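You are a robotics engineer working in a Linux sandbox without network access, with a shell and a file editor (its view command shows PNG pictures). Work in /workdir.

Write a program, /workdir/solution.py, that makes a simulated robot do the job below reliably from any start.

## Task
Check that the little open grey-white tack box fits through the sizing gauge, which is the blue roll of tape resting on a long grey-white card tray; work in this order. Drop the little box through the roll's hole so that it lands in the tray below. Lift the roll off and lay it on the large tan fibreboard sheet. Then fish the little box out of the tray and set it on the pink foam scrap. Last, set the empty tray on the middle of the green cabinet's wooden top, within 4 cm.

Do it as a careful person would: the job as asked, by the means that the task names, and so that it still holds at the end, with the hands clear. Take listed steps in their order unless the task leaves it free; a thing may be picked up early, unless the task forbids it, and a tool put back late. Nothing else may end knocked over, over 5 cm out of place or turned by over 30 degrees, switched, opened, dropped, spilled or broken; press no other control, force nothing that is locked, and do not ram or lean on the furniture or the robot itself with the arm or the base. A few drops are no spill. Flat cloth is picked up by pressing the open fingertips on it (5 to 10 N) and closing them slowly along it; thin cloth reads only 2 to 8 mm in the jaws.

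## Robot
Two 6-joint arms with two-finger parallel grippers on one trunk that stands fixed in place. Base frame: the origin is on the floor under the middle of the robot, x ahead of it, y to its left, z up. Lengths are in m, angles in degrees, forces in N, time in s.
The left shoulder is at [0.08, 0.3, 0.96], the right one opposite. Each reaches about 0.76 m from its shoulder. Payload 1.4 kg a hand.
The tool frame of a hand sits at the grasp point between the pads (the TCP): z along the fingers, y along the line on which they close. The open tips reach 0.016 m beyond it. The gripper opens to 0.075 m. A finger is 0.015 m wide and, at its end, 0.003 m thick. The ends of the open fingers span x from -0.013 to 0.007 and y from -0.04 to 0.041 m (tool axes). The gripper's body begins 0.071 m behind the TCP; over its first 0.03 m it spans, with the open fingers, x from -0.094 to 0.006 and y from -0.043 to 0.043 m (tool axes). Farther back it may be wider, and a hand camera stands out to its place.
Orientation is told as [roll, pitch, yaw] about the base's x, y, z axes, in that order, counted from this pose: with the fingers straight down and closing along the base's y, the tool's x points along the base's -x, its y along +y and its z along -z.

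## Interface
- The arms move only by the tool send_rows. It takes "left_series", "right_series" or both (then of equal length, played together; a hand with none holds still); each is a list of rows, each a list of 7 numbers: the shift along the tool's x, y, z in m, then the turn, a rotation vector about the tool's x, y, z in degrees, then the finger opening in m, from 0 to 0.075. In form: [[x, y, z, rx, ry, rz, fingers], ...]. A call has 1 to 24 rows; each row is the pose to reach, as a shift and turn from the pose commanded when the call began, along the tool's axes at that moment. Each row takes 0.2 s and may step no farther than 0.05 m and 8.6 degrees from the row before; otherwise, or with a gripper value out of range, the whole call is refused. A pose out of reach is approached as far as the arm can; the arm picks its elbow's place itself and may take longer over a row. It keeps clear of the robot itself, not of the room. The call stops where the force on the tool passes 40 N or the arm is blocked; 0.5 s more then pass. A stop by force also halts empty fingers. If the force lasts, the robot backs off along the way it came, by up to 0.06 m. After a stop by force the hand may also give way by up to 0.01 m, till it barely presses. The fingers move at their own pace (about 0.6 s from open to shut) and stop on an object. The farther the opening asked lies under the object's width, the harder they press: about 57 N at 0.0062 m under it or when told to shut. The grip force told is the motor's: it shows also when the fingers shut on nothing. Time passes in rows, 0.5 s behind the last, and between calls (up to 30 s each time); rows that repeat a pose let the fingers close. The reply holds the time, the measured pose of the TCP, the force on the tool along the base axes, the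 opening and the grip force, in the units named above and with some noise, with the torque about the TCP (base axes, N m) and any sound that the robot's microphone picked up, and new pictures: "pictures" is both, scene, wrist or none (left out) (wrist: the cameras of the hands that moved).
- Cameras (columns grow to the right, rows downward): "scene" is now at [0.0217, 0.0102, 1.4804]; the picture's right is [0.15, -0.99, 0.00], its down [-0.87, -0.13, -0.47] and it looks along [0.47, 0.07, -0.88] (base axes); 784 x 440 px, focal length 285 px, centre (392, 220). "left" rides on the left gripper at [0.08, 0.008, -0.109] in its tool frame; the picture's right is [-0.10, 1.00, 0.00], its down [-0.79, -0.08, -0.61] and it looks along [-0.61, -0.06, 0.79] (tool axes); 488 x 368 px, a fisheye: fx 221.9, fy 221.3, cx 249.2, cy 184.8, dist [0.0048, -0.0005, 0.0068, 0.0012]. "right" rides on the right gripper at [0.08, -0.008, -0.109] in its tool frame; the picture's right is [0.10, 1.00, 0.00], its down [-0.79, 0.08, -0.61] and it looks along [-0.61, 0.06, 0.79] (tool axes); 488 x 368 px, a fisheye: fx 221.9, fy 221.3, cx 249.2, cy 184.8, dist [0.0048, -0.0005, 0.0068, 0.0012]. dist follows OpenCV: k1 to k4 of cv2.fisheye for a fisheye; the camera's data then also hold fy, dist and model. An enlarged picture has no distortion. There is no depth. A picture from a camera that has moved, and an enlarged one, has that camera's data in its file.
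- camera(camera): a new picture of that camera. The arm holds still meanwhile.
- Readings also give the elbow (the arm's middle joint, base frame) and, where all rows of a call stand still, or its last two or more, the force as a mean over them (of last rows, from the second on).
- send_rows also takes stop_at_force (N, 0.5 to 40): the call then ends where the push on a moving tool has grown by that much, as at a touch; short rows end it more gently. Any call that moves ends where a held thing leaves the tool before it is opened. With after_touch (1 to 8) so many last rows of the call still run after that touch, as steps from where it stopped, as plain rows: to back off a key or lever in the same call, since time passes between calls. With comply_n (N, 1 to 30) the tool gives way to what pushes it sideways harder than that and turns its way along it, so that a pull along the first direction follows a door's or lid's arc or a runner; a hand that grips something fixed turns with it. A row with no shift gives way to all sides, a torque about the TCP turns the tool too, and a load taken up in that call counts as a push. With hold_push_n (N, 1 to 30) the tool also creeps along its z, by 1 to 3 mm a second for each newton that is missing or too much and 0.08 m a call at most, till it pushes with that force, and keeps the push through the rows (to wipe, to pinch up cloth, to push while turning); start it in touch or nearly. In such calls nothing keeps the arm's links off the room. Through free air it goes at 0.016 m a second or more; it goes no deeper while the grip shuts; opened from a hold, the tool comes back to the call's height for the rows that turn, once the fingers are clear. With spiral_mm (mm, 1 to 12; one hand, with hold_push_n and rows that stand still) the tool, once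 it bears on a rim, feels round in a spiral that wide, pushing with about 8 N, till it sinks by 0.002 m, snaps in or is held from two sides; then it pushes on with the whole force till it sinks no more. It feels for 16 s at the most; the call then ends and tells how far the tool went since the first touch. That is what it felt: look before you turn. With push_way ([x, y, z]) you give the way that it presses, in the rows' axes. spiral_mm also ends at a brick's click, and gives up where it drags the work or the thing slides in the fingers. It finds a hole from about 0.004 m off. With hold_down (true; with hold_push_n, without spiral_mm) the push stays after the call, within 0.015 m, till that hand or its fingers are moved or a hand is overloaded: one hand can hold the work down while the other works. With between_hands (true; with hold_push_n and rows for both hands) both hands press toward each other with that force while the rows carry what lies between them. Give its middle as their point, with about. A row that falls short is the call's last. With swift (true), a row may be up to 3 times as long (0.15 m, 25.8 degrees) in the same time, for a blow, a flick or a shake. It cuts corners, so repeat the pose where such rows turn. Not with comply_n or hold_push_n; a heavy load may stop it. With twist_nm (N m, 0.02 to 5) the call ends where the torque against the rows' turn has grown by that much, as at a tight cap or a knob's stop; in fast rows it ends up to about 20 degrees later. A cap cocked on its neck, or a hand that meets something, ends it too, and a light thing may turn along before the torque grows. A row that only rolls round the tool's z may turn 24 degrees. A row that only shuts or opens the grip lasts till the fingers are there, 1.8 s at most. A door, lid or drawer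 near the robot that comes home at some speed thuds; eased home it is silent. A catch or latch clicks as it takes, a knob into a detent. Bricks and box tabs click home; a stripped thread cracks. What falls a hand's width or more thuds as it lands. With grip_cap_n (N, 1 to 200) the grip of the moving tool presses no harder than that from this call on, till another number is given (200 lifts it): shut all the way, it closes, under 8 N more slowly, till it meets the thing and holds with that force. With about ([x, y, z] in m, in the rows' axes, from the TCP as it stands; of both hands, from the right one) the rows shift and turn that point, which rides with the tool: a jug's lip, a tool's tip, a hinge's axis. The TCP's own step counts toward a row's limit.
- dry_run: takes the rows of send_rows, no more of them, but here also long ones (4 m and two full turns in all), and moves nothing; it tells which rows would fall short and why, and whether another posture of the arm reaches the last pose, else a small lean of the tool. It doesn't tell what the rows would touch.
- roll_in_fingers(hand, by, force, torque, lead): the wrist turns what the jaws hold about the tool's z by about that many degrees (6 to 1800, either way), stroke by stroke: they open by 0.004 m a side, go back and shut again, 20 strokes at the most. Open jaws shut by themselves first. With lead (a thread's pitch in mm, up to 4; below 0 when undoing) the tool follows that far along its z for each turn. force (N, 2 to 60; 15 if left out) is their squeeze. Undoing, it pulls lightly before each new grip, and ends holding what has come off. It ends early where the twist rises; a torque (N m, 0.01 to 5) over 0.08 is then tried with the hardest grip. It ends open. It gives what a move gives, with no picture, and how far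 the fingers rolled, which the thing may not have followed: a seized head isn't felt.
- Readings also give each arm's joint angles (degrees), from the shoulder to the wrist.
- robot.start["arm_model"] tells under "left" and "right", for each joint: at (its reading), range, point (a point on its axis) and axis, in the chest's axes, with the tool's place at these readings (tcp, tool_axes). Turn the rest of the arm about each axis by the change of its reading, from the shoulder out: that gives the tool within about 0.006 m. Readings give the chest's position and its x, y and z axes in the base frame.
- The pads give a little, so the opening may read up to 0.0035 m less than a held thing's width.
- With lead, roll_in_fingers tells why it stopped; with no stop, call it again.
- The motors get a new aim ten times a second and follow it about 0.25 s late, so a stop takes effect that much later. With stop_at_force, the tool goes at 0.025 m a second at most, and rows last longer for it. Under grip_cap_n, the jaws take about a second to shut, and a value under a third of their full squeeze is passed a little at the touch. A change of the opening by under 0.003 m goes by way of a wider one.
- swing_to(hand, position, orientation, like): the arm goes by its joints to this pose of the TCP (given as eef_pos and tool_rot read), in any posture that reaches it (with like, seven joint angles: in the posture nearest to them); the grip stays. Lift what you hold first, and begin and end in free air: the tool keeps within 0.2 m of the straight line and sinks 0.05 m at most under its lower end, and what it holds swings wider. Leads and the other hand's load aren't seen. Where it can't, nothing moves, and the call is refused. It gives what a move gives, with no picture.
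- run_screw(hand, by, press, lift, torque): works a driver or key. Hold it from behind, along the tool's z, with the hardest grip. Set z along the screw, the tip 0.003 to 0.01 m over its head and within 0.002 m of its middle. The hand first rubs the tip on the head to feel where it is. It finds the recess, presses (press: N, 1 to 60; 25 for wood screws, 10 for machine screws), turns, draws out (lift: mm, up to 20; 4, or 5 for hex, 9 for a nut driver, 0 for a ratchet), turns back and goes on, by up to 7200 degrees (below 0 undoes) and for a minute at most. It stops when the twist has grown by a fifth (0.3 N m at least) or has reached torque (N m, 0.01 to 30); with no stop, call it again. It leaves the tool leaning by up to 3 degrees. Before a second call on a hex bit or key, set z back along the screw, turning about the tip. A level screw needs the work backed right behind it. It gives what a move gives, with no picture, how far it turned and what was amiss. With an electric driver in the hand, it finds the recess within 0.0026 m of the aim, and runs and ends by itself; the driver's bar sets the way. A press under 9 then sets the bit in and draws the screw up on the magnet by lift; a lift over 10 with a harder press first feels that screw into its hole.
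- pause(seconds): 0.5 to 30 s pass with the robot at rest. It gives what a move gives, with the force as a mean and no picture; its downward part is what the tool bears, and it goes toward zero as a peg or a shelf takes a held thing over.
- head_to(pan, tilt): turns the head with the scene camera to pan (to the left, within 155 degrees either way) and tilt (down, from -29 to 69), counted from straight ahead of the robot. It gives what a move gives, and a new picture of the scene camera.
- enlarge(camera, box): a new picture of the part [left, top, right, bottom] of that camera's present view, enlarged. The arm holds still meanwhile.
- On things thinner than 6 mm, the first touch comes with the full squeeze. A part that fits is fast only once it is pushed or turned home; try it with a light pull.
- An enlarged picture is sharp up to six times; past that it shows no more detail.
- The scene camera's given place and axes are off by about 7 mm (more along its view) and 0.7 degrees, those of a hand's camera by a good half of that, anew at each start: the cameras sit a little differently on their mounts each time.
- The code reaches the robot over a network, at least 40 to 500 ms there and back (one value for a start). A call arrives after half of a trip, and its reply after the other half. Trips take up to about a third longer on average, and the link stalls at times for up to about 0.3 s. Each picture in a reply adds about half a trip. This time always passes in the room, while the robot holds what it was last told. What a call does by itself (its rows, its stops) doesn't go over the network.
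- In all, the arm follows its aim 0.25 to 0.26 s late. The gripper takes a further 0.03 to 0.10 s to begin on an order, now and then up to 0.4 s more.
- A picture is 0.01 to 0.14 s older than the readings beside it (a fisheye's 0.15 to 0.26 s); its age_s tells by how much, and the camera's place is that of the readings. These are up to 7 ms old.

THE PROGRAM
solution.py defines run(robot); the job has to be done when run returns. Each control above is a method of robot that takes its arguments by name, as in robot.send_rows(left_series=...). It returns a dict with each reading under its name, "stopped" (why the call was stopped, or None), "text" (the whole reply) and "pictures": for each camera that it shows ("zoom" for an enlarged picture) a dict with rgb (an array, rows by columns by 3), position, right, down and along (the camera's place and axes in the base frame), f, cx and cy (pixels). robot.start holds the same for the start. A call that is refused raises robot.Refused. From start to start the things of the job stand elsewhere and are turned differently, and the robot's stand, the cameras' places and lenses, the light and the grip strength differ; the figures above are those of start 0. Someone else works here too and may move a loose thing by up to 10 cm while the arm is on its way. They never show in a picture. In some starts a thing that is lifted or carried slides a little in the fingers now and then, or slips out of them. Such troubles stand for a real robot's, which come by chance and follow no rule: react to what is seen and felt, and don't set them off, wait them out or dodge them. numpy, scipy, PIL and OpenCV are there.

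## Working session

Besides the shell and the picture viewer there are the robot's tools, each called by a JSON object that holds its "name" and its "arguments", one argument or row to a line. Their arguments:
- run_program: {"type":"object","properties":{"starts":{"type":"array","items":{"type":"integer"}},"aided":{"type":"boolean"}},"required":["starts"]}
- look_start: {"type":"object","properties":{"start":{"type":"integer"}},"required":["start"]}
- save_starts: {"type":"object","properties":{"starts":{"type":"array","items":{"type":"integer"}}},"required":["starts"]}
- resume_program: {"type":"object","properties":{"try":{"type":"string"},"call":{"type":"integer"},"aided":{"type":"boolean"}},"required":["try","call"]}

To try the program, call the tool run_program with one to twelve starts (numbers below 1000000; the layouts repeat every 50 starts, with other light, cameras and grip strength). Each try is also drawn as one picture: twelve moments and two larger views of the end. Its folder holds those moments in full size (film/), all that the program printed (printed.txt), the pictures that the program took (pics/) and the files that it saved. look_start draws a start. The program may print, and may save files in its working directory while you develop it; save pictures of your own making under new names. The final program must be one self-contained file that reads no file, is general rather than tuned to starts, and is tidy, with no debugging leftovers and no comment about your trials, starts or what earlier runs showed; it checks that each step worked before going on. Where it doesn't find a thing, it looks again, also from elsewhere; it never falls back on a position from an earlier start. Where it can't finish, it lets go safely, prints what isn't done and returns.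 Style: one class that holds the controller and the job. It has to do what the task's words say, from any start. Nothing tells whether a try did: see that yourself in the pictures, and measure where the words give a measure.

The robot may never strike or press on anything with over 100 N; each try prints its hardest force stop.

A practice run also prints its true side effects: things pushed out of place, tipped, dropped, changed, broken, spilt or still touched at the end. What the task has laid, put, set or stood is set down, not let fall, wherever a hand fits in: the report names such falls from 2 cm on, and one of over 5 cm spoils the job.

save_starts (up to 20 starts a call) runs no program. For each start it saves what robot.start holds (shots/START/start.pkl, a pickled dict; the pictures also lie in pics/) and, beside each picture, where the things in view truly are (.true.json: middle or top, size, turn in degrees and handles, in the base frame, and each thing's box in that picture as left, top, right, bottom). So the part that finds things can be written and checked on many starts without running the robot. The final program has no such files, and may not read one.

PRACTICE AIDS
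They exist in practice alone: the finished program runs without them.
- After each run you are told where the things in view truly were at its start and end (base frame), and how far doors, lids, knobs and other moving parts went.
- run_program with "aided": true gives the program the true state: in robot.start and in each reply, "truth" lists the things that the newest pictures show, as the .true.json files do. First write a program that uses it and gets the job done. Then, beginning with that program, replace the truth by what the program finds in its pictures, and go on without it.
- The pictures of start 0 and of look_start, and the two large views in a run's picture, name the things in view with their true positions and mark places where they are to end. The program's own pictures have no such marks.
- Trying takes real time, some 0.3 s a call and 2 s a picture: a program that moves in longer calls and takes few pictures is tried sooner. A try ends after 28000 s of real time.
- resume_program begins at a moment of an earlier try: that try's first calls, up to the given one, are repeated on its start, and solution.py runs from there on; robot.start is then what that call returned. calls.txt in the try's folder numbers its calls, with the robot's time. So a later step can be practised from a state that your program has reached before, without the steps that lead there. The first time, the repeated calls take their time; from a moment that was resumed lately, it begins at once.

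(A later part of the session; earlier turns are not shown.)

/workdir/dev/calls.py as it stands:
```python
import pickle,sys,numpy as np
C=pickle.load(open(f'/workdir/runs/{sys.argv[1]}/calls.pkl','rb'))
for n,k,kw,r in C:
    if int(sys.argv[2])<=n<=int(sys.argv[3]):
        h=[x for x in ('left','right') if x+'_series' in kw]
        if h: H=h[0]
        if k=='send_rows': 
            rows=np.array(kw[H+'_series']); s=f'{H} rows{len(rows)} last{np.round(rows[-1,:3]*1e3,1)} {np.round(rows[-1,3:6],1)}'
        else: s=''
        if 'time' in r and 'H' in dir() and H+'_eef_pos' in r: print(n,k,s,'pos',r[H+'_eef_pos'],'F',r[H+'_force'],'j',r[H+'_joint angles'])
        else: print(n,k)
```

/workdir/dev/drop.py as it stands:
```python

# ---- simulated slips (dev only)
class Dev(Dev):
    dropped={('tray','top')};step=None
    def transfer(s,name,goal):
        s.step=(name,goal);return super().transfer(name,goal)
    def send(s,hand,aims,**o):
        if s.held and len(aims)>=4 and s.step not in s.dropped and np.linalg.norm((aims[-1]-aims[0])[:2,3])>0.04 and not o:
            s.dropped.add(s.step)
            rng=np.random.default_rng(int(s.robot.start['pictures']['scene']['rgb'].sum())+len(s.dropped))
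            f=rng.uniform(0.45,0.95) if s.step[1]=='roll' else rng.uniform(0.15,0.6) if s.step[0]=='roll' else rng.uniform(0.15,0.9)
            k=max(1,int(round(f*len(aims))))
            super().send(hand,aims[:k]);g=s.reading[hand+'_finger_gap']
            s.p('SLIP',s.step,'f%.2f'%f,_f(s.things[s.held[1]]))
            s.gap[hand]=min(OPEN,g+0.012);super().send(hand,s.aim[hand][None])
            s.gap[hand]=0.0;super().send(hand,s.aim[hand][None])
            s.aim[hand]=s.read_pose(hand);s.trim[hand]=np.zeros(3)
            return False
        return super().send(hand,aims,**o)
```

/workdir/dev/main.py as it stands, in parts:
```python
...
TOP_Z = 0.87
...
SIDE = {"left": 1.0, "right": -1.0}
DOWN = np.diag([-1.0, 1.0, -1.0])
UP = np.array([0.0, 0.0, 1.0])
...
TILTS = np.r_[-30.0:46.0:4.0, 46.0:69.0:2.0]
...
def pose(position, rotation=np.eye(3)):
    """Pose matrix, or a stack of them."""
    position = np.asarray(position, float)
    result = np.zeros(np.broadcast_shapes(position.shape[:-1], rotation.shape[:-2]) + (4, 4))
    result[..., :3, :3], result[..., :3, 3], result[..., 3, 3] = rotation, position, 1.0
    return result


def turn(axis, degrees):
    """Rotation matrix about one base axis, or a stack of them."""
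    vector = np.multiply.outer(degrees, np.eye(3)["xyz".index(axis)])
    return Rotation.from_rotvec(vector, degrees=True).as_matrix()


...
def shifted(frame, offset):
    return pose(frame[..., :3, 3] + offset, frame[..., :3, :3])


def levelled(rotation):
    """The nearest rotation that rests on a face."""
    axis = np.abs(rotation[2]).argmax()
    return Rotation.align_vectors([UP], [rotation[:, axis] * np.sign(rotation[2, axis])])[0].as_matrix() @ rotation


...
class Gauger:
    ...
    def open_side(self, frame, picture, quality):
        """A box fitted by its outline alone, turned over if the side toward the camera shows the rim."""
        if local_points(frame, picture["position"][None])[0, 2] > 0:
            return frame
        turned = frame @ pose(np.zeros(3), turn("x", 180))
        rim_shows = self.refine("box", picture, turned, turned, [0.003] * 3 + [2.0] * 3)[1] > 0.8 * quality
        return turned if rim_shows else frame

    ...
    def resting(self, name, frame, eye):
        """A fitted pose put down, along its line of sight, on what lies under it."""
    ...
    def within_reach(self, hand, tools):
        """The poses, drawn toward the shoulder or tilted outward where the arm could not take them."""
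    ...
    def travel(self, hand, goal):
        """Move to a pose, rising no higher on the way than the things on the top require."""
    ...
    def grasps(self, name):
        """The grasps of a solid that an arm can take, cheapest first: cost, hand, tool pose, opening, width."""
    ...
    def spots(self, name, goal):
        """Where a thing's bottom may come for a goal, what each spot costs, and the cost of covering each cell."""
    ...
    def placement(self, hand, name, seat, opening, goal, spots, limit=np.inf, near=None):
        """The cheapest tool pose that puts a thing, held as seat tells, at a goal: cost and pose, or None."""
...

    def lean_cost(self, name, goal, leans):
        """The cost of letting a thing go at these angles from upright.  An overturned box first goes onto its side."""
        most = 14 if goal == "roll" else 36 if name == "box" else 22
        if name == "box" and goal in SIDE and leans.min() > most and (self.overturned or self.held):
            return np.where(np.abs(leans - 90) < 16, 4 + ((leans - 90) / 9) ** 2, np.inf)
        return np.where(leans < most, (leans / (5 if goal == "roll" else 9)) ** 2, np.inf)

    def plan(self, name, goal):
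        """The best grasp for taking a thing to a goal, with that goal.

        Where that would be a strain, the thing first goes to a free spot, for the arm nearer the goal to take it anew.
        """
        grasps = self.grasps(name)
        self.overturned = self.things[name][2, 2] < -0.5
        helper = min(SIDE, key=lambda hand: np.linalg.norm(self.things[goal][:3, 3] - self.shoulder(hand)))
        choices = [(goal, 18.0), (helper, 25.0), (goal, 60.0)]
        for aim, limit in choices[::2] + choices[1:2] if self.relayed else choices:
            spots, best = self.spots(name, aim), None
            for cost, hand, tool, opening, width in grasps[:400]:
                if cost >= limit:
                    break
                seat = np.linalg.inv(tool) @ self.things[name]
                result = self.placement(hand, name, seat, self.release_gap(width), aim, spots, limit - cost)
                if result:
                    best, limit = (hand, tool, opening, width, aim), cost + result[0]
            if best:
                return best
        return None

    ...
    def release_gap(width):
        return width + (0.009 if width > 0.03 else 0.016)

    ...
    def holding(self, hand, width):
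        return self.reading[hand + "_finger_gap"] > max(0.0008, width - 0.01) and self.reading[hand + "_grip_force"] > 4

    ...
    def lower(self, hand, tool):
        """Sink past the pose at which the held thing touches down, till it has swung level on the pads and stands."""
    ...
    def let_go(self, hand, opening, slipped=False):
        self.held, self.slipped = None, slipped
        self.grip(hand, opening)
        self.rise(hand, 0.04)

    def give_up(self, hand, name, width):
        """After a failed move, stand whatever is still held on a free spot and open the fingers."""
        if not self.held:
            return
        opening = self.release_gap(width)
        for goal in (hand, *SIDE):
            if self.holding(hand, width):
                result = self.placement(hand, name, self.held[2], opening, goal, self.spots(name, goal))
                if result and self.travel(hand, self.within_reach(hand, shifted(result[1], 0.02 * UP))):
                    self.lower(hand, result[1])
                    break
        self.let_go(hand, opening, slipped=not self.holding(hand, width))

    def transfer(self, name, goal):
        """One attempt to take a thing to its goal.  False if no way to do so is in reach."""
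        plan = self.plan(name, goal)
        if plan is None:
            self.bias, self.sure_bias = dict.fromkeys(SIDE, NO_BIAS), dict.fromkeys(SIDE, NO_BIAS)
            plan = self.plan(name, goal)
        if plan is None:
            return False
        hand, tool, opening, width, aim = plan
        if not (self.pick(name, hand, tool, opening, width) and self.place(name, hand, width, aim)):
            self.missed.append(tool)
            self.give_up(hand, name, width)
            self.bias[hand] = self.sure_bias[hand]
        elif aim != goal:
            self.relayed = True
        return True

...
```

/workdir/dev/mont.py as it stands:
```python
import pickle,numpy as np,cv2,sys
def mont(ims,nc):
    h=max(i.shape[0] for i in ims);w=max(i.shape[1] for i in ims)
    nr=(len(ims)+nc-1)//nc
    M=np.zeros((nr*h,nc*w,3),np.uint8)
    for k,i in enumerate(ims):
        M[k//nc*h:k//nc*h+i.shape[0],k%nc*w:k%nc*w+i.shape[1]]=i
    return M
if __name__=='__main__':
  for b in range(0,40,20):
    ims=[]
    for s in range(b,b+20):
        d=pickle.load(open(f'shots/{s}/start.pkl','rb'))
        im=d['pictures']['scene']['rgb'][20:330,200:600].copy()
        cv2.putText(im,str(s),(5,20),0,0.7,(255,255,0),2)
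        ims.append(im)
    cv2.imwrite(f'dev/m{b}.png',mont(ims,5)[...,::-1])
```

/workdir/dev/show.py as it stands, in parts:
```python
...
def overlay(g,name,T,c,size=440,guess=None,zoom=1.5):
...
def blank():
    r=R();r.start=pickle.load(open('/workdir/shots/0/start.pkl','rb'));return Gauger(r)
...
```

```bash
cd /workdir/dev; cat t18.py | head -40; cat > t26.py <<'E'
from show import *
import re
def state(run,n):
    F=[f for f in pickle.load(open(f'../runs/{run}/fits.pkl','rb')) if f['n']<=n]
    g=blank()
    full=[f for f in F if len(f['things'])==6][-1]
    g.things=dict(full['things']);g.outline=full['outline'];g.things.pop('box')
    G=[f for f in F if f['name']=='box' and 'tool' not in f['picture'] and f['n']>n-12]
    f=max(G,key=lambda f:f['q']-.2*(f['guess'][2,2]<.9))
    for k in ('roll','tray'): g.things[k]=f['things'][k]
    g.things['box']=g.resting('box',g.open_side(f['T'],f['picture'],f['q']),f['picture']['position'])
    return g,f
def _t(T): return '(%.3f %.3f %.3f h%.0f s%.0f t%.0f)'%(*T[:3,3],*(Rotation.from_matrix(T[:3,:3]@DOWN).as_euler('ZXY',degrees=True)*[1,1,-1]))
if __name__=='__main__':
  ims=[]
  for run,n in (('019_start217',52),('019_start119',91)):
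    g,f=state(run,n);B=g.things['box'];print(run,B.round(3))
    ims.append(overlay(g,'box',B,f['picture'],400,None,3))
    G=g.grasps('box');print(len(G))
    for c,h,T,o,w in G[:400:8]:
        seat=np.linalg.inv(T)@B
        R=turn('y',-TILTS)@DOWN;leans=np.degrees(np.arccos(np.clip((R@seat[:3,:3])[:,2,2],-1,1)))
        print('  %.1f'%c,h,_t(T),o,w,'leans %.0f..%.0f'%(leans.min(),leans.max()))
  cv2.imwrite('a.png',mont(ims,2))
E
python t26.py
```

```text
from show import *
import glob,time,os
np.set_printoptions(precision=3,suppress=True,linewidth=200)
if not os.path.exists('layouts.pkl'):
    Ls={}
    for run in sorted(glob.glob('../runs/0*')):
        try: F=pickle.load(open(run+'/fits.pkl','rb'));f=next(f for f in F if 'tool' in f['picture'] and len(f['things'])==6)
        except Exception as e: continue
        Ls[int(run.split('start')[1].split('_')[0])%50]=(f['things'],f['outline'])
    pickle.dump(Ls,open('layouts.pkl','wb'));print(sorted(Ls))
Ls=pickle.load(open('layouts.pkl','rb'))
dx=float(sys.argv[1]);sel=[int(a) for a in sys.argv[2:]] or sorted(Ls)
for k in sel:
    g=blank();g.things={n:shifted(T,np.array([dx,0,0])) for n,T in Ls[k][0].items()};g.outline=Ls[k][1];o=[];t=time.time()
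    for name,goal in (('box','roll'),('roll','sheet'),('box','foam'),('tray','top')):
        g.relayed=False
        for _ in range(3):
            p=g.plan(name,goal)
            if p is None: o.append('%s NONE'%name);break
            hand,tool,opening,width,aim=p;seat=np.linalg.inv(tool)@g.things[name]
            gc=next(c[0] for c in g.grasps(name) if c[1]==hand and np.allclose(c[2],tool))
            c,T=g.placement(hand,name,seat,g.release_gap(width),aim,g.spots(name,aim));W=T@seat
            g.things[name]=pose([*W[:2,3],TOP_Z+SIZE[name][2]/2+(.004 if aim=='roll' else 0)],levelled(W[:3,:3]))
            e='' if aim not in g.things or aim=='roll' else ' o%.0f'%(np.linalg.norm((W-g.things[aim])[:2,3])*1e3)
            if aim in FLATS: e+=' d%.0f/%.0f'%(g.on_map(g.depth_map(aim),W[:3,3])*1e3,g.depth_map(aim).max()*1e3)
            o.append('%s>%s %s c%.0f t%.0f l%.0f%s'%(name[0],aim[:2],hand[0],gc+c,np.degrees(np.arccos(-T[2,2])),lean(W[:3,:3]),e))
            if aim==goal: break
            g.relayed=True
    print(k,' | '.join(o),'%.0fs'%(time.time()-t),flush=True)
019_start217 [[ 0.494 -0.     0.87   0.588]
 [ 0.87  -0.    -0.494 -0.131]
 [-0.     1.    -0.     0.888]
 [ 0.     0.     0.     1.   ]]
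40
  0.8 right (0.586 -0.134 0.903 h60 s0 t38) 0.027 0.016 leans 90..90
  1.0 right (0.579 -0.147 0.903 h60 s0 t38) 0.032 0.016 leans 90..90
  1.3 right (0.586 -0.133 0.902 h60 s0 t52) 0.027 0.016 leans 90..90
  2.1 right (0.583 -0.139 0.901 h60 s0 t54) 0.027 0.016 leans 90..90
  3.5 right (0.590 -0.127 0.902 h60 s0 t48) 0.032 0.016 leans 90..90
019_start119 [[-0.    -0.648  0.762  0.435]
 [-0.    -0.762 -0.648 -0.005]
 [ 1.     0.     0.     0.895]
 [ 0.     0.     0.     1.   ]]
279
  0.0 left (0.433 -0.004 0.918 h-40 s0 t22) 0.066 0.036 leans 44..142
  0.1 left (0.432 -0.003 0.918 h-40 s0 t34) 0.066 0.036 leans 56..154
  0.2 right (0.437 -0.003 0.918 h50 s0 t22) 0.046 0.016 leans 90..90
  0.2 right (0.429 -0.012 0.918 h50 s0 t30) 0.046 0.016 leans 90..90
  0.3 right (0.429 -0.012 0.918 h50 s0 t34) 0.046 0.016 leans 90..90
  0.4 left (0.432 -0.003 0.916 h-40 s0 t46) 0.066 0.036 leans 68..166
  0.5 right (0.433 -0.008 0.916 h50 s0 t48) 0.046 0.016 leans 90..90
  0.6 right (0.429 -0.012 0.916 h50 s0 t46) 0.046 0.016 leans 90..90
  0.7 right (0.429 -0.012 0.916 h50 s0 t48) 0.046 0.016 leans 90..90
  0.7 right (0.440 0.001 0.918 h50 s0 t22) 0.046 0.016 leans 90..90
  0.7 left (0.433 -0.004 0.915 h-40 s0 t54) 0.066 0.036 leans 76..174
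  0.8 left (0.437 -0.007 0.918 h-40 s0 t18) 0.066 0.036 leans 40..138
  0.8 right (0.434 -0.005 0.917 h-40 s-0 t38) 0.066 0.036 leans 60..158
  0.8 right (0.427 -0.015 0.918 h50 s0 t14) 0.046 0.016 leans 90..90
  0.9 left (0.433 -0.004 0.915 h-40 s0 t56) 0.066 0.036 leans 78..176
  0.9 right (0.430 -0.011 0.915 h50 s0 t54) 0.046 0.016 leans 90..90
  1.0 right (0.434 -0.005 0.916 h-40 s0 t46) 0.066 0.036 leans 68..166
  1.1 right (0.431 -0.002 0.918 h-40 s0 t22) 0.066 0.036 leans 44..142
  1.1 right (0.425 -0.016 0.916 h50 s0 t46) 0.046 0.016 leans 90..90
  1.2 right (0.433 -0.004 0.915 h-40 s0 t54) 0.066 0.036 leans 76..174
  1.3 right (0.436 -0.007 0.918 h-40 s0 t34) 0.066 0.036 leans 56..154
  1.4 left (0.437 -0.008 0.918 h-40 s0 t14) 0.066 0.036 leans 36..134
  1.4 right (0.433 -0.004 0.915 h-40 s0 t56) 0.066 0.036 leans 78..176
  1.5 right (0.426 -0.015 0.915 h50 s0 t54) 0.046 0.016 leans 90..90
  1.5 right (0.437 -0.002 0.915 h50 s0 t58) 0.046 0.016 leans 90..90
  1.6 left (0.437 -0.007 0.915 h-40 s0 t56) 0.066 0.036 leans 78..176
  1.7 right (0.429 -0.000 0.916 h-40 s0 t48) 0.066 0.036 leans 70..168
  1.8 right (0.434 -0.005 0.915 h-40 s-0 t58) 0.066 0.036 leans 80..178
  2.0 right (0.429 -0.001 0.915 h-40 s0 t54) 0.066 0.036 leans 76..174
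  2.1 right (0.435 -0.006 0.918 h140 s0 t-18) 0.066 0.036 leans 78..176
  2.2 right (0.431 -0.002 0.917 h140 s0 t-2) 0.066 0.036 leans 62..160
  2.3 right (0.437 -0.008 0.918 h140 s0 t-10) 0.066 0.036 leans 70..168
  2.6 right (0.434 -0.005 0.918 h140 s0 t-26) 0.066 0.036 leans 86..180
  2.8 left (0.430 -0.002 0.914 h-40 s-0 t60) 0.066 0.036 leans 82..180
  2.9 right (0.430 -0.002 0.918 h140 s0 t-30) 0.066 0.036 leans 90..180
```

View /workdir/dev/a.png

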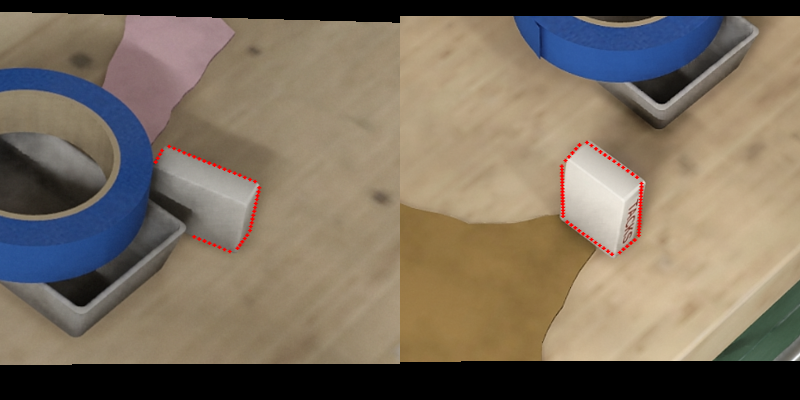

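```bash
cd /workdir/dev; python - <<'E'
s=open('main.py').read()
a=s.index('    def lean_cost(');b=s.index('    def plan(')
s=s[:a]+'''    def lean_cost(self, name, goal, leans):
        """The cost of letting a thing go at these angles from upright.

        On a free spot a tumbled box may tip onto its bottom from a steep angle, or else be stood on a side.
        """
        most = 14 if goal == "roll" else 36 if name == "box" else 22
        cost = (leans / (5 if goal == "roll" else 9)) ** 2
        if name == "box" and goal in SIDE:
            most, cost = 52, np.minimum(cost, 3 + leans / 9)
            if leans.min() > most:
                on_side = (4 if self.overturned else 18) + ((leans - 90) / 9) ** 2
                return np.where(np.abs(leans - 90) < 16, on_side, np.inf)
        return np.where(leans < most, cost, np.inf)

'''+s[b:]
open('main.py','w').write(s)
E
cat > t27.py <<'E'
from t26 import *
for run,n in (('019_start217',52),('019_start119',49),('019_start119',91),('018_start171',53)):
    g,f=state(run,n);print(run,n)
    for _ in range(4):
        p=g.plan('box','roll')
        if p is None: print('  NONE');break
        hand,tool,opening,width,aim=p;seat=np.linalg.inv(tool)@g.things['box']
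        c,T=g.placement(hand,'box',seat,g.release_gap(width),aim,g.spots('box',aim));W=T@seat
        print('  ',hand,_t(tool),width,aim,'->',_t(T),'c%.1f lean%.0f'%(c,np.degrees(np.arccos(W[2,2]))))
        if aim=='roll': break
        R=W[:3,:3]
        R=Rotation.align_vectors([UP],[R[:,2]])[0].as_matrix()@R if R[2,2]>.5 else levelled(R)
        g.things['box']=pose([*W[:2,3],TOP_Z-(g.shell['box']@R[2]).min()],R);g.relayed=True
E
python t27.py; cd ..; cat dev/main.py dev/tail.py dev/drop.py > solution.py
```

```text
019_start217 52Traceback (most recent call last):
  File "/workdir/dev/t27.py", line 9, in <module>
    print('  ',hand,_t(tool),width,aim,'->',_t(T),'c%.1f lean%.0f'%(c,np.degrees(np.arccos(W[2,2]))))
                    ^^
NameError: name '_t' is not defined. Did you mean: '_'?
```

```bash
cd /workdir/dev; sed -i 's/^from t26 import \*/from t26 import *\nfrom t26 import _t/' t27.py; python t27.py
```

```text
019_start217 52
   right (0.586 -0.134 0.903 h60 s0 t38) 0.016 right -> (0.436 -0.052 0.908 h60 s0 t26) c18.0 lean90
   right (0.436 -0.052 0.903 h-30 s0 t2) 0.05 right -> (0.430 -0.062 0.898 h60 s0 t50) c8.3 lean42
   right (0.437 -0.053 0.889 h-30 s0 t38) 0.036 roll -> (0.583 -0.046 0.926 h45 s-0 t38) c0.9 leannan
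019_start119 49
   right (0.467 -0.102 0.888 h38 s-0 t48) 0.036 right -> (0.429 0.000 0.905 h150 s0 t-30) c9.3 lean102
   left (0.435 -0.003 0.918 h-30 s0 t14) 0.036 right -> (0.424 0.006 0.911 h-40 s-0 t54) c10.8 lean50
   right (0.437 -0.005 0.889 h-40 s0 t38) 0.036 roll -> (0.559 -0.014 0.926 h45 s-0 t38) c0.7 leannan
019_start119 91
   left (0.433 -0.005 0.918 h-40 s0 t14) 0.036 right -> (0.428 0.010 0.911 h-60 s0 t54) c10.8 lean50
   right (0.435 -0.003 0.889 h120 s0 t38) 0.036 roll -> (0.559 -0.014 0.926 h45 s-0 t38) c0.7 leannan
018_start171 53
   left (0.575 -0.085 0.915 h-60 s0 t56) 0.036 right -> (0.532 -0.008 0.887 h90 s-0 t-30) c6.0 lean4
   right (0.532 -0.027 0.888 h90 s-0 t46) 0.036 roll -> (0.649 -0.156 0.929 h-0 s-0 t46) c1.1 leannan/workdir/dev/t27.py:10: RuntimeWarning: invalid value encountered in arccos
  print('  ',hand,_t(tool),width,aim,'->',_t(T),'c%.1f lean%.0f'%(c,np.degrees(np.arccos(W[2,2]))))
```

```bash
cd /workdir; dev/mk; sed -n 42,47p runs/019_start217/calls.txt; sed -n 40,45p runs/019_start119/calls.txt
```

```text
42 48.2 s pause
43 49.4 s send_rows
44 50.5 s pause
45 51.6 s pause
46 56.0 s send_rows
47 57.0 s pause
40 52.5 s pause
41 53.8 s send_rows
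42 55.0 s pause
43 58.6 s send_rows
44 59.9 s pause
45 60.1 s enlarge
```

{"name": "resume_program", "arguments": {
  "try": "019_start217",
  "call": 44,
  "aided": true
}}

```text
start 217: the program ran to its end; ended at 384 s after 281 calls; force stops 0; side effects: none; picture: runs/020_start217/film.png
truly, at the start (base frame, m): small tack box middle [0.537, -0.175, 0.878], turned 86.0 degrees; white card tray middle [0.585, -0.052, 0.885], turned -135.0 degrees; masking tape middle [0.585, -0.052, 0.912], turned -135.0 degrees; tan fibreboard sheet middle [0.522, 0.143, 0.871], turned 137.0 degrees; pink foam offcut middle [0.706, -0.125, 0.871], turned -59.0 degrees; green cabinet worktop top [0.642, 0.006, 0.87], turned -45.0 degrees; top green cabinet drawer middle [0.595, -0.041, 0.744], slid to 0.0 (shut 0.0, open 0.445); second green cabinet drawer middle [0.595, -0.041, 0.609], slid to 0.0 (shut 0.0, open 0.445)
truly, at the end (base frame, m): small tack box middle [0.704, -0.13, 0.88], turned 30.0 degrees; white card tray middle [0.65, 0.011, 0.885], turned -120.0 degrees; masking tape middle [0.532, 0.144, 0.884], turned -148.0 degrees; tan fibreboard sheet middle [0.522, 0.143, 0.871], turned 137.0 degrees; pink foam offcut middle [0.706, -0.125, 0.871], turned -59.0 degrees; green cabinet worktop top [0.642, 0.006, 0.87], turned -45.0 degrees
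truly, parts that move: top green cabinet drawer slides from 0 (shut) to 445 (open) mm: 0 at the start, 0 to 0 on the way, 0 at the end; second green cabinet drawer slides from 0 (shut) to 445 (open) mm: 0 at the start, 0 to 0 on the way, 0 at the end; third green cabinet drawer slides from 0 (shut) to 445 (open) mm: 0 at the start, 0 to 0 on the way, 0 at the end
GIVE UP 143 ('left', 'roll')
Done: the box passed the gauge, and roll, box and tray are in their places.
```

{"name": "resume_program", "arguments": {
  "try": "019_start119",
  "call": 42,
  "aided": true
}}

```text
start 119: the program ran to its end; ended at 474 s after 298 calls; force stops 0; side effects: none; picture: runs/021_start119/film.png
truly, at the start (base frame, m): small tack box middle [0.473, -0.128, 0.878], turned -162.0 degrees; white card tray middle [0.549, -0.016, 0.885], turned -135.0 degrees; masking tape middle [0.549, -0.016, 0.912], turned -135.0 degrees; tan fibreboard sheet middle [0.38, 0.091, 0.871], turned -115.0 degrees; pink foam offcut middle [0.663, -0.069, 0.871], turned 177.0 degrees; green cabinet worktop top [0.642, 0.076, 0.87], turned -45.0 degrees; top green cabinet drawer middle [0.595, 0.03, 0.744], slid to 0.0 (shut 0.0, open 0.445)
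truly, at the end (base frame, m): small tack box middle [0.657, -0.073, 0.88], turned -149.0 degrees; white card tray middle [0.65, 0.064, 0.885], turned -172.0 degrees; masking tape middle [0.374, 0.102, 0.884], turned -123.0 degrees; tan fibreboard sheet middle [0.381, 0.088, 0.871], turned -116.0 degrees; pink foam offcut middle [0.664, -0.069, 0.871], turned 177.0 degrees; green cabinet worktop top [0.642, 0.076, 0.87], turned -45.0 degrees
truly, parts that move: top green cabinet drawer slides from 0 (shut) to 445 (open) mm: 0 at the start, 0 to 0 on the way, 0 at the end; second green cabinet drawer slides from 0 (shut) to 445 (open) mm: 0 at the start, 0 to 0 on the way, 0 at the end; third green cabinet drawer slides from 0 (shut) to 445 (open) mm: 0 at the start, 0 to 0 on the way, 0 at the end
GIVE UP 30 ('right', 'box')
GIVE UP 118 ('left', 'box')
Done: the box passed the gauge, and roll, box and tray are in their places.
```

```bash
cd /workdir; cp dev/main.py dev/main_v5.py; dev/sv 020_start217 0 200; echo; dev/sv 021_start119 0 200
```

```text
[10] survey True 10 roll(0.582 -0.047 0.912 y0 t0)ERR[-3.2 4.6 0.5]t0 box(0.588 -0.131 0.888 y60 t90)ERR[-3.3 4.4 0.0]t90
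[10] plan box roll ('right', '(0.582 -0.140 0.903 h60 s0 t38)', 0.027, 0.016, 'right') 0.1s
[25]   grip 0.0 0.0151 22.5
[38]   letgo box ERR[-4.5 9.0 -7.2]t87 ([0.443, -0.058, 0.895], [0.87, 0.919], 81.0)
[51] survey True 9 roll(0.582 -0.047 0.912 y-0 t0)ERR[-3.2 4.6 0.5]t0 box(0.441 -0.057 0.888 y79 t90)ERR[-2.8 3.8 0.0]t90
[51] plan box roll ('right', '(0.441 -0.057 0.904 h-11 s0 t6)', 0.075, 0.05, 'right') 0.7s
[65]   grip 0.0 0.0486 21.2
[78]   letgo box ERR[0.9 5.0 -1.8]t45 ([0.437, -0.057, 0.889], [0.87, 0.907], 90.0)
[90] survey True 8 roll(0.582 -0.047 0.912 y-0 t0)ERR[-3.2 4.6 0.5]t0 box(0.426 -0.053 0.878 y92 t0)ERR[-2.7 3.8 0.0]t0
[90] plan box roll ('right', '(0.426 -0.051 0.890 h92 s0 t34)', 0.066, 0.036, 'roll') 0.1s
[106]   grip 0.0 0.0348 21.7
[126]   letgo box ERR[-4.3 4.1 3.7]t6 ([0.586, -0.052, 0.906], [0.895, 0.916], 44.0)
[136] survey True 5 roll(0.582 -0.047 0.912 y-0 t0)ERR[-3.2 4.6 0.5]t0 box(0.584 -0.047 0.882 y44 t0)ERR[-3.4 4.6 0.0]t0
[136] plan roll sheet ('left', '(0.591 -0.000 0.922 h-15 s0 t42)', 0.046, 0.0165, 'sheet') 0.3s
[143] GIVE UP ('left', 'roll')
[151] survey True 8 roll(0.582 -0.047 0.912 y-0 t0)ERR[-3.2 4.6 0.5]t0 box(0.584 -0.048 0.882 y46 t0)ERR[-3.4 4.2 0.0]t0
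[151] plan roll sheet ('right', '(0.535 -0.038 0.921 h75 s0 t46)', 0.046, 0.0165, 'sheet') 0.3s
[164]   grip 0.0 0.0194 37.5
[177]   letgo roll ERR[-2.3 4.2 -0.6]t0 ([0.533, 0.145, 0.885], [0.872, 0.898], -148.0)
[191] survey True 10 roll(0.531 0.148 0.882 y-0 t0)ERR[-1.2 4.3 -1.5]t0 box(0.583 -0.047 0.882 y44 t0)ERR[-3.6 3.7 0.0]t0
[191] plan box foam ('right', '(0.566 -0.041 0.894 h44 s0 t46)', 0.011, 0.0015, 'foam') 0.5s

[10] survey True 10 roll(0.558 -0.015 0.912 y-0 t0)ERR[8.9 1.0 0.5]t0 box(0.472 -0.099 0.878 y38 t180)ERR[8.9 1.5 0.0]t180
[10] plan box roll ('right', '(0.467 -0.103 0.888 h38 s0 t46)', 0.066, 0.036, 'right') 0.1s
[27]   grip 0.0 0.0347 23.4
[30] GIVE UP ('right', 'box')
[31]   letgo box ERR[11.0 2.6 -0.2]t179 ([0.46, -0.102, 0.896], [0.887, 0.905], 38.0)
[44] survey True 9 roll(0.558 -0.015 0.912 y-0 t0) tray(0.558 -0.015 0.885 y45 t0) box(0.468 -0.102 0.878 y39 t180)
[44] plan box roll ('right', '(0.461 -0.094 0.890 h129 s0 t-30)', 0.066, 0.05, 'right') 0.1s
[63]   grip 0.0 0.0484 21.6
[79]   letgo box ERR[4.7 0.9 -7.5]t100 ([0.431, -0.004, 0.892], [0.87, 0.914], -116.0)
[92] survey True 9 roll(0.558 -0.015 0.912 y-0 t0)ERR[8.9 1.0 0.5]t0 box(0.440 -0.001 0.888 y62 t90)ERR[9.4 2.3 -1.0]t93
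[92] plan box roll ('left', '(0.439 0.000 0.904 h-28 s0 t14)', 0.075, 0.05, 'right') 0.3s
[110]   grip 0.0 0.0486 21.1
[118] GIVE UP ('left', 'box')
[119]   letgo box ERR[18.1 2.4 -2.7]t54 ([0.419, -0.007, 0.917], [0.898, 0.937], -174.0)
[129] survey True 6 roll(0.558 -0.015 0.912 y-0 t0)ERR[8.9 1.0 0.5]t0 box(0.427 0.011 0.878 y7 t0)ERR[10.1 1.8 -2.0]t0
[129] plan box roll ('right', '(0.429 0.011 0.889 h7 s0 t38)', 0.066, 0.036, 'roll') 0.2s
[143]   grip 0.0 0.0348 20.3
[161]   letgo box ERR[7.9 1.5 1.0]t2 ([0.551, -0.017, 0.913], [0.904, 0.922], -135.0)
[171] survey True 5 roll(0.558 -0.015 0.912 y-0 t0)ERR[8.9 1.0 0.5]t0 box(0.559 -0.015 0.882 y43 t0)ERR[8.2 1.6 0.0]t0
[171] plan roll sheet ('right', '(0.555 -0.063 0.923 h-0 s0 t34)', 0.046, 0.0165, 'sheet') 0.2s
[185]   grip 0.0 0.0166 34.9
```

```bash
cd /workdir; dev/lg 020_start217 136 144; echo; dev/lg 021_start119 10 32; python dev/calls.py 021_start119 24 32; echo; dev/lg 021_start119 105 120;  python dev/calls.py 021_start119 108 120
```

```text
[136] survey True 5 roll(0.582 -0.047 0.912 y-0 t0)ERR[-3.2 4.6 0.5]t0 tray(0.581 -0.047 0.885 y45 t0)ERR[-3.6 4.8 0.0]t0 box(0.584 -0.047 0.882 y44 t0)ERR[-3.4 4.6 0.0]t0 sheet(0.532 0.150 0.872 y0 t
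[136] plan roll sheet ('left', '(0.591 -0.000 0.922 h-15 s0 t42)', 0.046, 0.0165, 'sheet') 0.3s
[142]   mount left [1.7 3.4 3.2]
[143]   look roll True q0.91  [-19.8 2.1 13.0] [-3.7 -4.7 -0.0] bias [18.3 7.9 -13.0] [0.9 5.9 0.0] 
[143] GIVE UP ('left', 'roll')

[10] survey True 10 roll(0.558 -0.015 0.912 y-0 t0)ERR[8.9 1.0 0.5]t0 tray(0.558 -0.015 0.885 y45 t0)ERR[8.6 1.2 0.0]t0 box(0.472 -0.099 0.878 y38 t180)ERR[8.9 1.5 0.0]t180 sheet(0.383 0.104 0.872 y0 
[10] plan box roll ('right', '(0.467 -0.103 0.888 h38 s0 t46)', 0.066, 0.036, 'right') 0.1s
[13]   mount right [-0.9 -6.1 9.4]
[14]   look box True q0.89  [4.4 3.8 3.9] [2.7 -3.0 -2.6] bias [-5.6 -1.5 -3.9] [-1.1 3.9 2.6] 
[16]     appr True (0.467 -0.103 0.911 h38 s0 t46) miss [0.6 0.6 4.1] calls 2 F [-0.2 -0.3 1.8]
[17]   look box True q0.84  [1.3 1.4 0.7] [-0.5 0.9 -0.0] bias [-7.5 -2.2 -4.6] [-1.0 2.8 2.7] 
[21]     appr True (0.467 -0.103 0.905 h38 s0 t46) miss [-0.2 0.3 0.9] calls 4 F [0.7 1.0 0.1]
[25]     appr True (0.467 -0.103 0.888 h38 s0 t46) miss [0.3 0.3 0.8] calls 4 F [-0.6 0.4 1.1]
[27]   grip 0.0 0.0347 23.4
[30]   inhand True q0.72 [-0.5 -0.5 1.7] [0.1 -2.6 -0.2] gap 0.0347 ERR[11.0 2.6 -0.2]t179
[30] GIVE UP ('right', 'box')
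[31]   letgo box ERR[11.0 2.6 -0.2]t179 ([0.46, -0.102, 0.896], [0.887, 0.905], 38.0)
24 send_rows right rows1 last[2.7 0.2 1.7] [-0.  0. -0.] pos [0.4612, -0.1074, 0.885] F [-0.7, 0.9, 1.7] j [22.5, 16.9, 0.0, 115.4, 6.3, 78.0, -14.0]
25 pause  pos [0.4613, -0.1075, 0.8846] F [-0.6, 0.4, 1.1] j [22.5, 16.9, 0.0, 115.4, 6.2, 78.0, -14.0]
26 send_rows right rows1 last[-0. -0.  0.] [-0.  0. -0.] pos [0.4615, -0.1078, 0.8832] F [-0.5, 0.0, 1.6] j [22.5, 17.1, 0.0, 115.6, 6.0, 78.0, -13.9]
27 pause  pos [0.4615, -0.1078, 0.8831] F [0.0, 0.6, 0.2] j [22.5, 17.1, 0.0, 115.6, 6.0, 78.0, -13.9]
28 send_rows right rows2 last[-20.6  -0.5 -21.5] [ 0.1  0.2 -0.1] pos [0.4587, -0.109, 0.9018] F [0.2, 0.7, -3.5] j [22.4, 15.3, 0.0, 112.4, 12.1, 78.0, -14.0]
29 pause  pos [0.4588, -0.1091, 0.9019] F [0.5, 0.7, -2.0] j [22.4, 15.4, 0.0, 112.4, 12.1, 78.0, -14.0]
30 enlarge
31 camera
32 send_rows right rows1 last[-0.  0.  0.] [0. 0. 0.] pos [0.4588, -0.1092, 0.9031] F [-1.2, -0.2, -2.4] j [22.5, 15.4, 0.0, 112.0, 12.8, 78.0, -14.0]

[108]     appr True (0.439 0.000 0.904 h-28 s0 t14) miss [0.0 -1.4 0.1] calls 6 F [-0.4 0.1 -1.4]
[110]   grip 0.0 0.0486 21.1
[113]   inhand True q0.88 [-1.2 -0.1 2.3] [0.7 2.7 -0.4] gap 0.0486 ERR[11.5 2.2 -3.3]t94
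[117]     appr True (0.433 0.011 0.927 h-80 s0 t56) miss [-0.2 0.3 0.9] calls 4 F [1.1 -0.8 0.6]
[118]   inhand True q0.86 [-0.1 1.0 1.4] [0.2 2.6 0.1] gap 0.0486 ERR[18.1 2.4 -2.7]t54
[118] GIVE UP ('left', 'box')
[119]   letgo box ERR[18.1 2.4 -2.7]t54 ([0.419, -0.007, 0.917], [0.898, 0.937], -174.0)
108 pause
109 send_rows left rows1 last[0. 0. 0.] [ 0. -0.  0.] pos [0.4252, -0.0189, 0.9172] F [-1.9, 1.6, 0.7] j [43.3, 43.6, 0.0, 58.5, 60.5, 98.8, 9.5]
110 pause  pos [0.4252, -0.0189, 0.9173] F [-0.6, 0.6, -0.8] j [43.3, 43.6, 0.0, 58.5, 60.5, 98.8, 9.5]
111 send_rows left rows3 last[-12.1   2.8 -33.3] [-0.5  0.6  0.5] pos [0.4266, -0.0185, 0.9636] F [-9.9, 9.5, -4.2] j [43.2, 44.8, 0.0, 45.9, 71.1, 98.9, 9.1]
112 pause  pos [0.4264, -0.0188, 0.964] F [-6.0, 5.5, -2.4] j [43.3, 44.8, 0.0, 45.9, 71.1, 98.9, 9.1]
113 enlarge
114 send_rows left rows11 last[15.3  5.4 10.9] [ 30.5 -39.9  43.5] pos [0.4218, -0.0093, 0.9465] F [5.1, -3.9, 1.2] j [31.2, 17.0, 0.0, 106.1, 12.1, 52.9, -41.1]
115 pause  pos [0.4215, -0.0091, 0.9455] F [0.3, -1.3, 0.7] j [31.1, 17.0, 0.0, 106.3, 11.9, 52.8, -41.1]
116 send_rows left rows1 last[ 5.5 -2.3  1.8] [ 0. -0. -0.] pos [0.4193, -0.007, 0.9393] F [1.2, -1.1, 0.3] j [31.1, 17.0, 0.0, 107.7, 10.8, 52.8, -41.2]
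117 pause  pos [0.4192, -0.007, 0.9392] F [1.1, -0.8, 0.6] j [31.1, 17.0, 0.0, 107.7, 10.8, 52.8, -41.2]
118 enlarge
119 camera
120 send_rows left rows1 last[ 0.  0. -0.] [ 0. -0. -0.] pos [0.4186, -0.006, 0.9382] F [-1.5, -0.8, -0.1] j [31.1, 17.0, 0.0, 107.7, 11.2, 52.8, -41.5]
```

```bash
cd /workdir/dev; python - <<'E'
s=open('main.py').read()
def rep(a,b):
    global s
    assert s.count(a)==1,(s.count(a),a)
    s=s.replace(a,b)
a=s.index('    def lean_cost(');b=s.index('    def plan(')
s=s[:a]+'''    def lean_cost(self, name, goal, leans):
        """The cost of letting a thing go at these angles from upright; once it is held, a little more is allowed.

        On a free spot a tumbled box may tip onto its bottom from a steep angle, or else be stood on a side.
        """
        if goal == "roll":
            return np.where(leans < 14, (leans / 5) ** 2, np.inf)
        slack = 8 if self.held else 0
        most, cost = 36 if name == "box" else 22, (leans / 9) ** 2
        if name == "box" and goal in SIDE:
            most, cost = 50, np.minimum(cost, 3 + leans / 9)
            if leans.min() > most + slack:
                on_side = (4 if self.overturned else 18) + ((leans - 90) / 9) ** 2
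                return np.where(np.abs(leans - 90) < 16 + slack, on_side, np.inf)
        return np.where(leans < most + slack, cost, np.inf)

'''+s[b:]
a=s.index('    def give_up(');b=s.index('    def transfer(')
s=s[:a]+'''    def give_up(self, hand, name, width, taken):
        """After a failed move, stand whatever is still held on a free spot, or else back where it was taken."""
        if not self.held:
            return
        opening = self.release_gap(width)
        for goal in (hand, *SIDE, None):
            if not self.holding(hand, width):
                break
            result = goal and self.placement(hand, name, self.held[2], opening, goal, self.spots(name, goal))
            tool = result[1] if result else taken
            if (result or not goal) and self.travel(hand, self.within_reach(hand, shifted(tool, 0.02 * UP))):
                self.lower(hand, tool)
                break
        self.let_go(hand, opening, slipped=not self.holding(hand, width))

'''+s[b:]
rep("self.give_up(hand, name, width)","self.give_up(hand, name, width, tool)")
open('main.py','w').write(s)
E
cd ..; cat dev/main.py dev/tail.py dev/drop.py > solution.py; python -c "import solution"
```

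```text
(no output)
```

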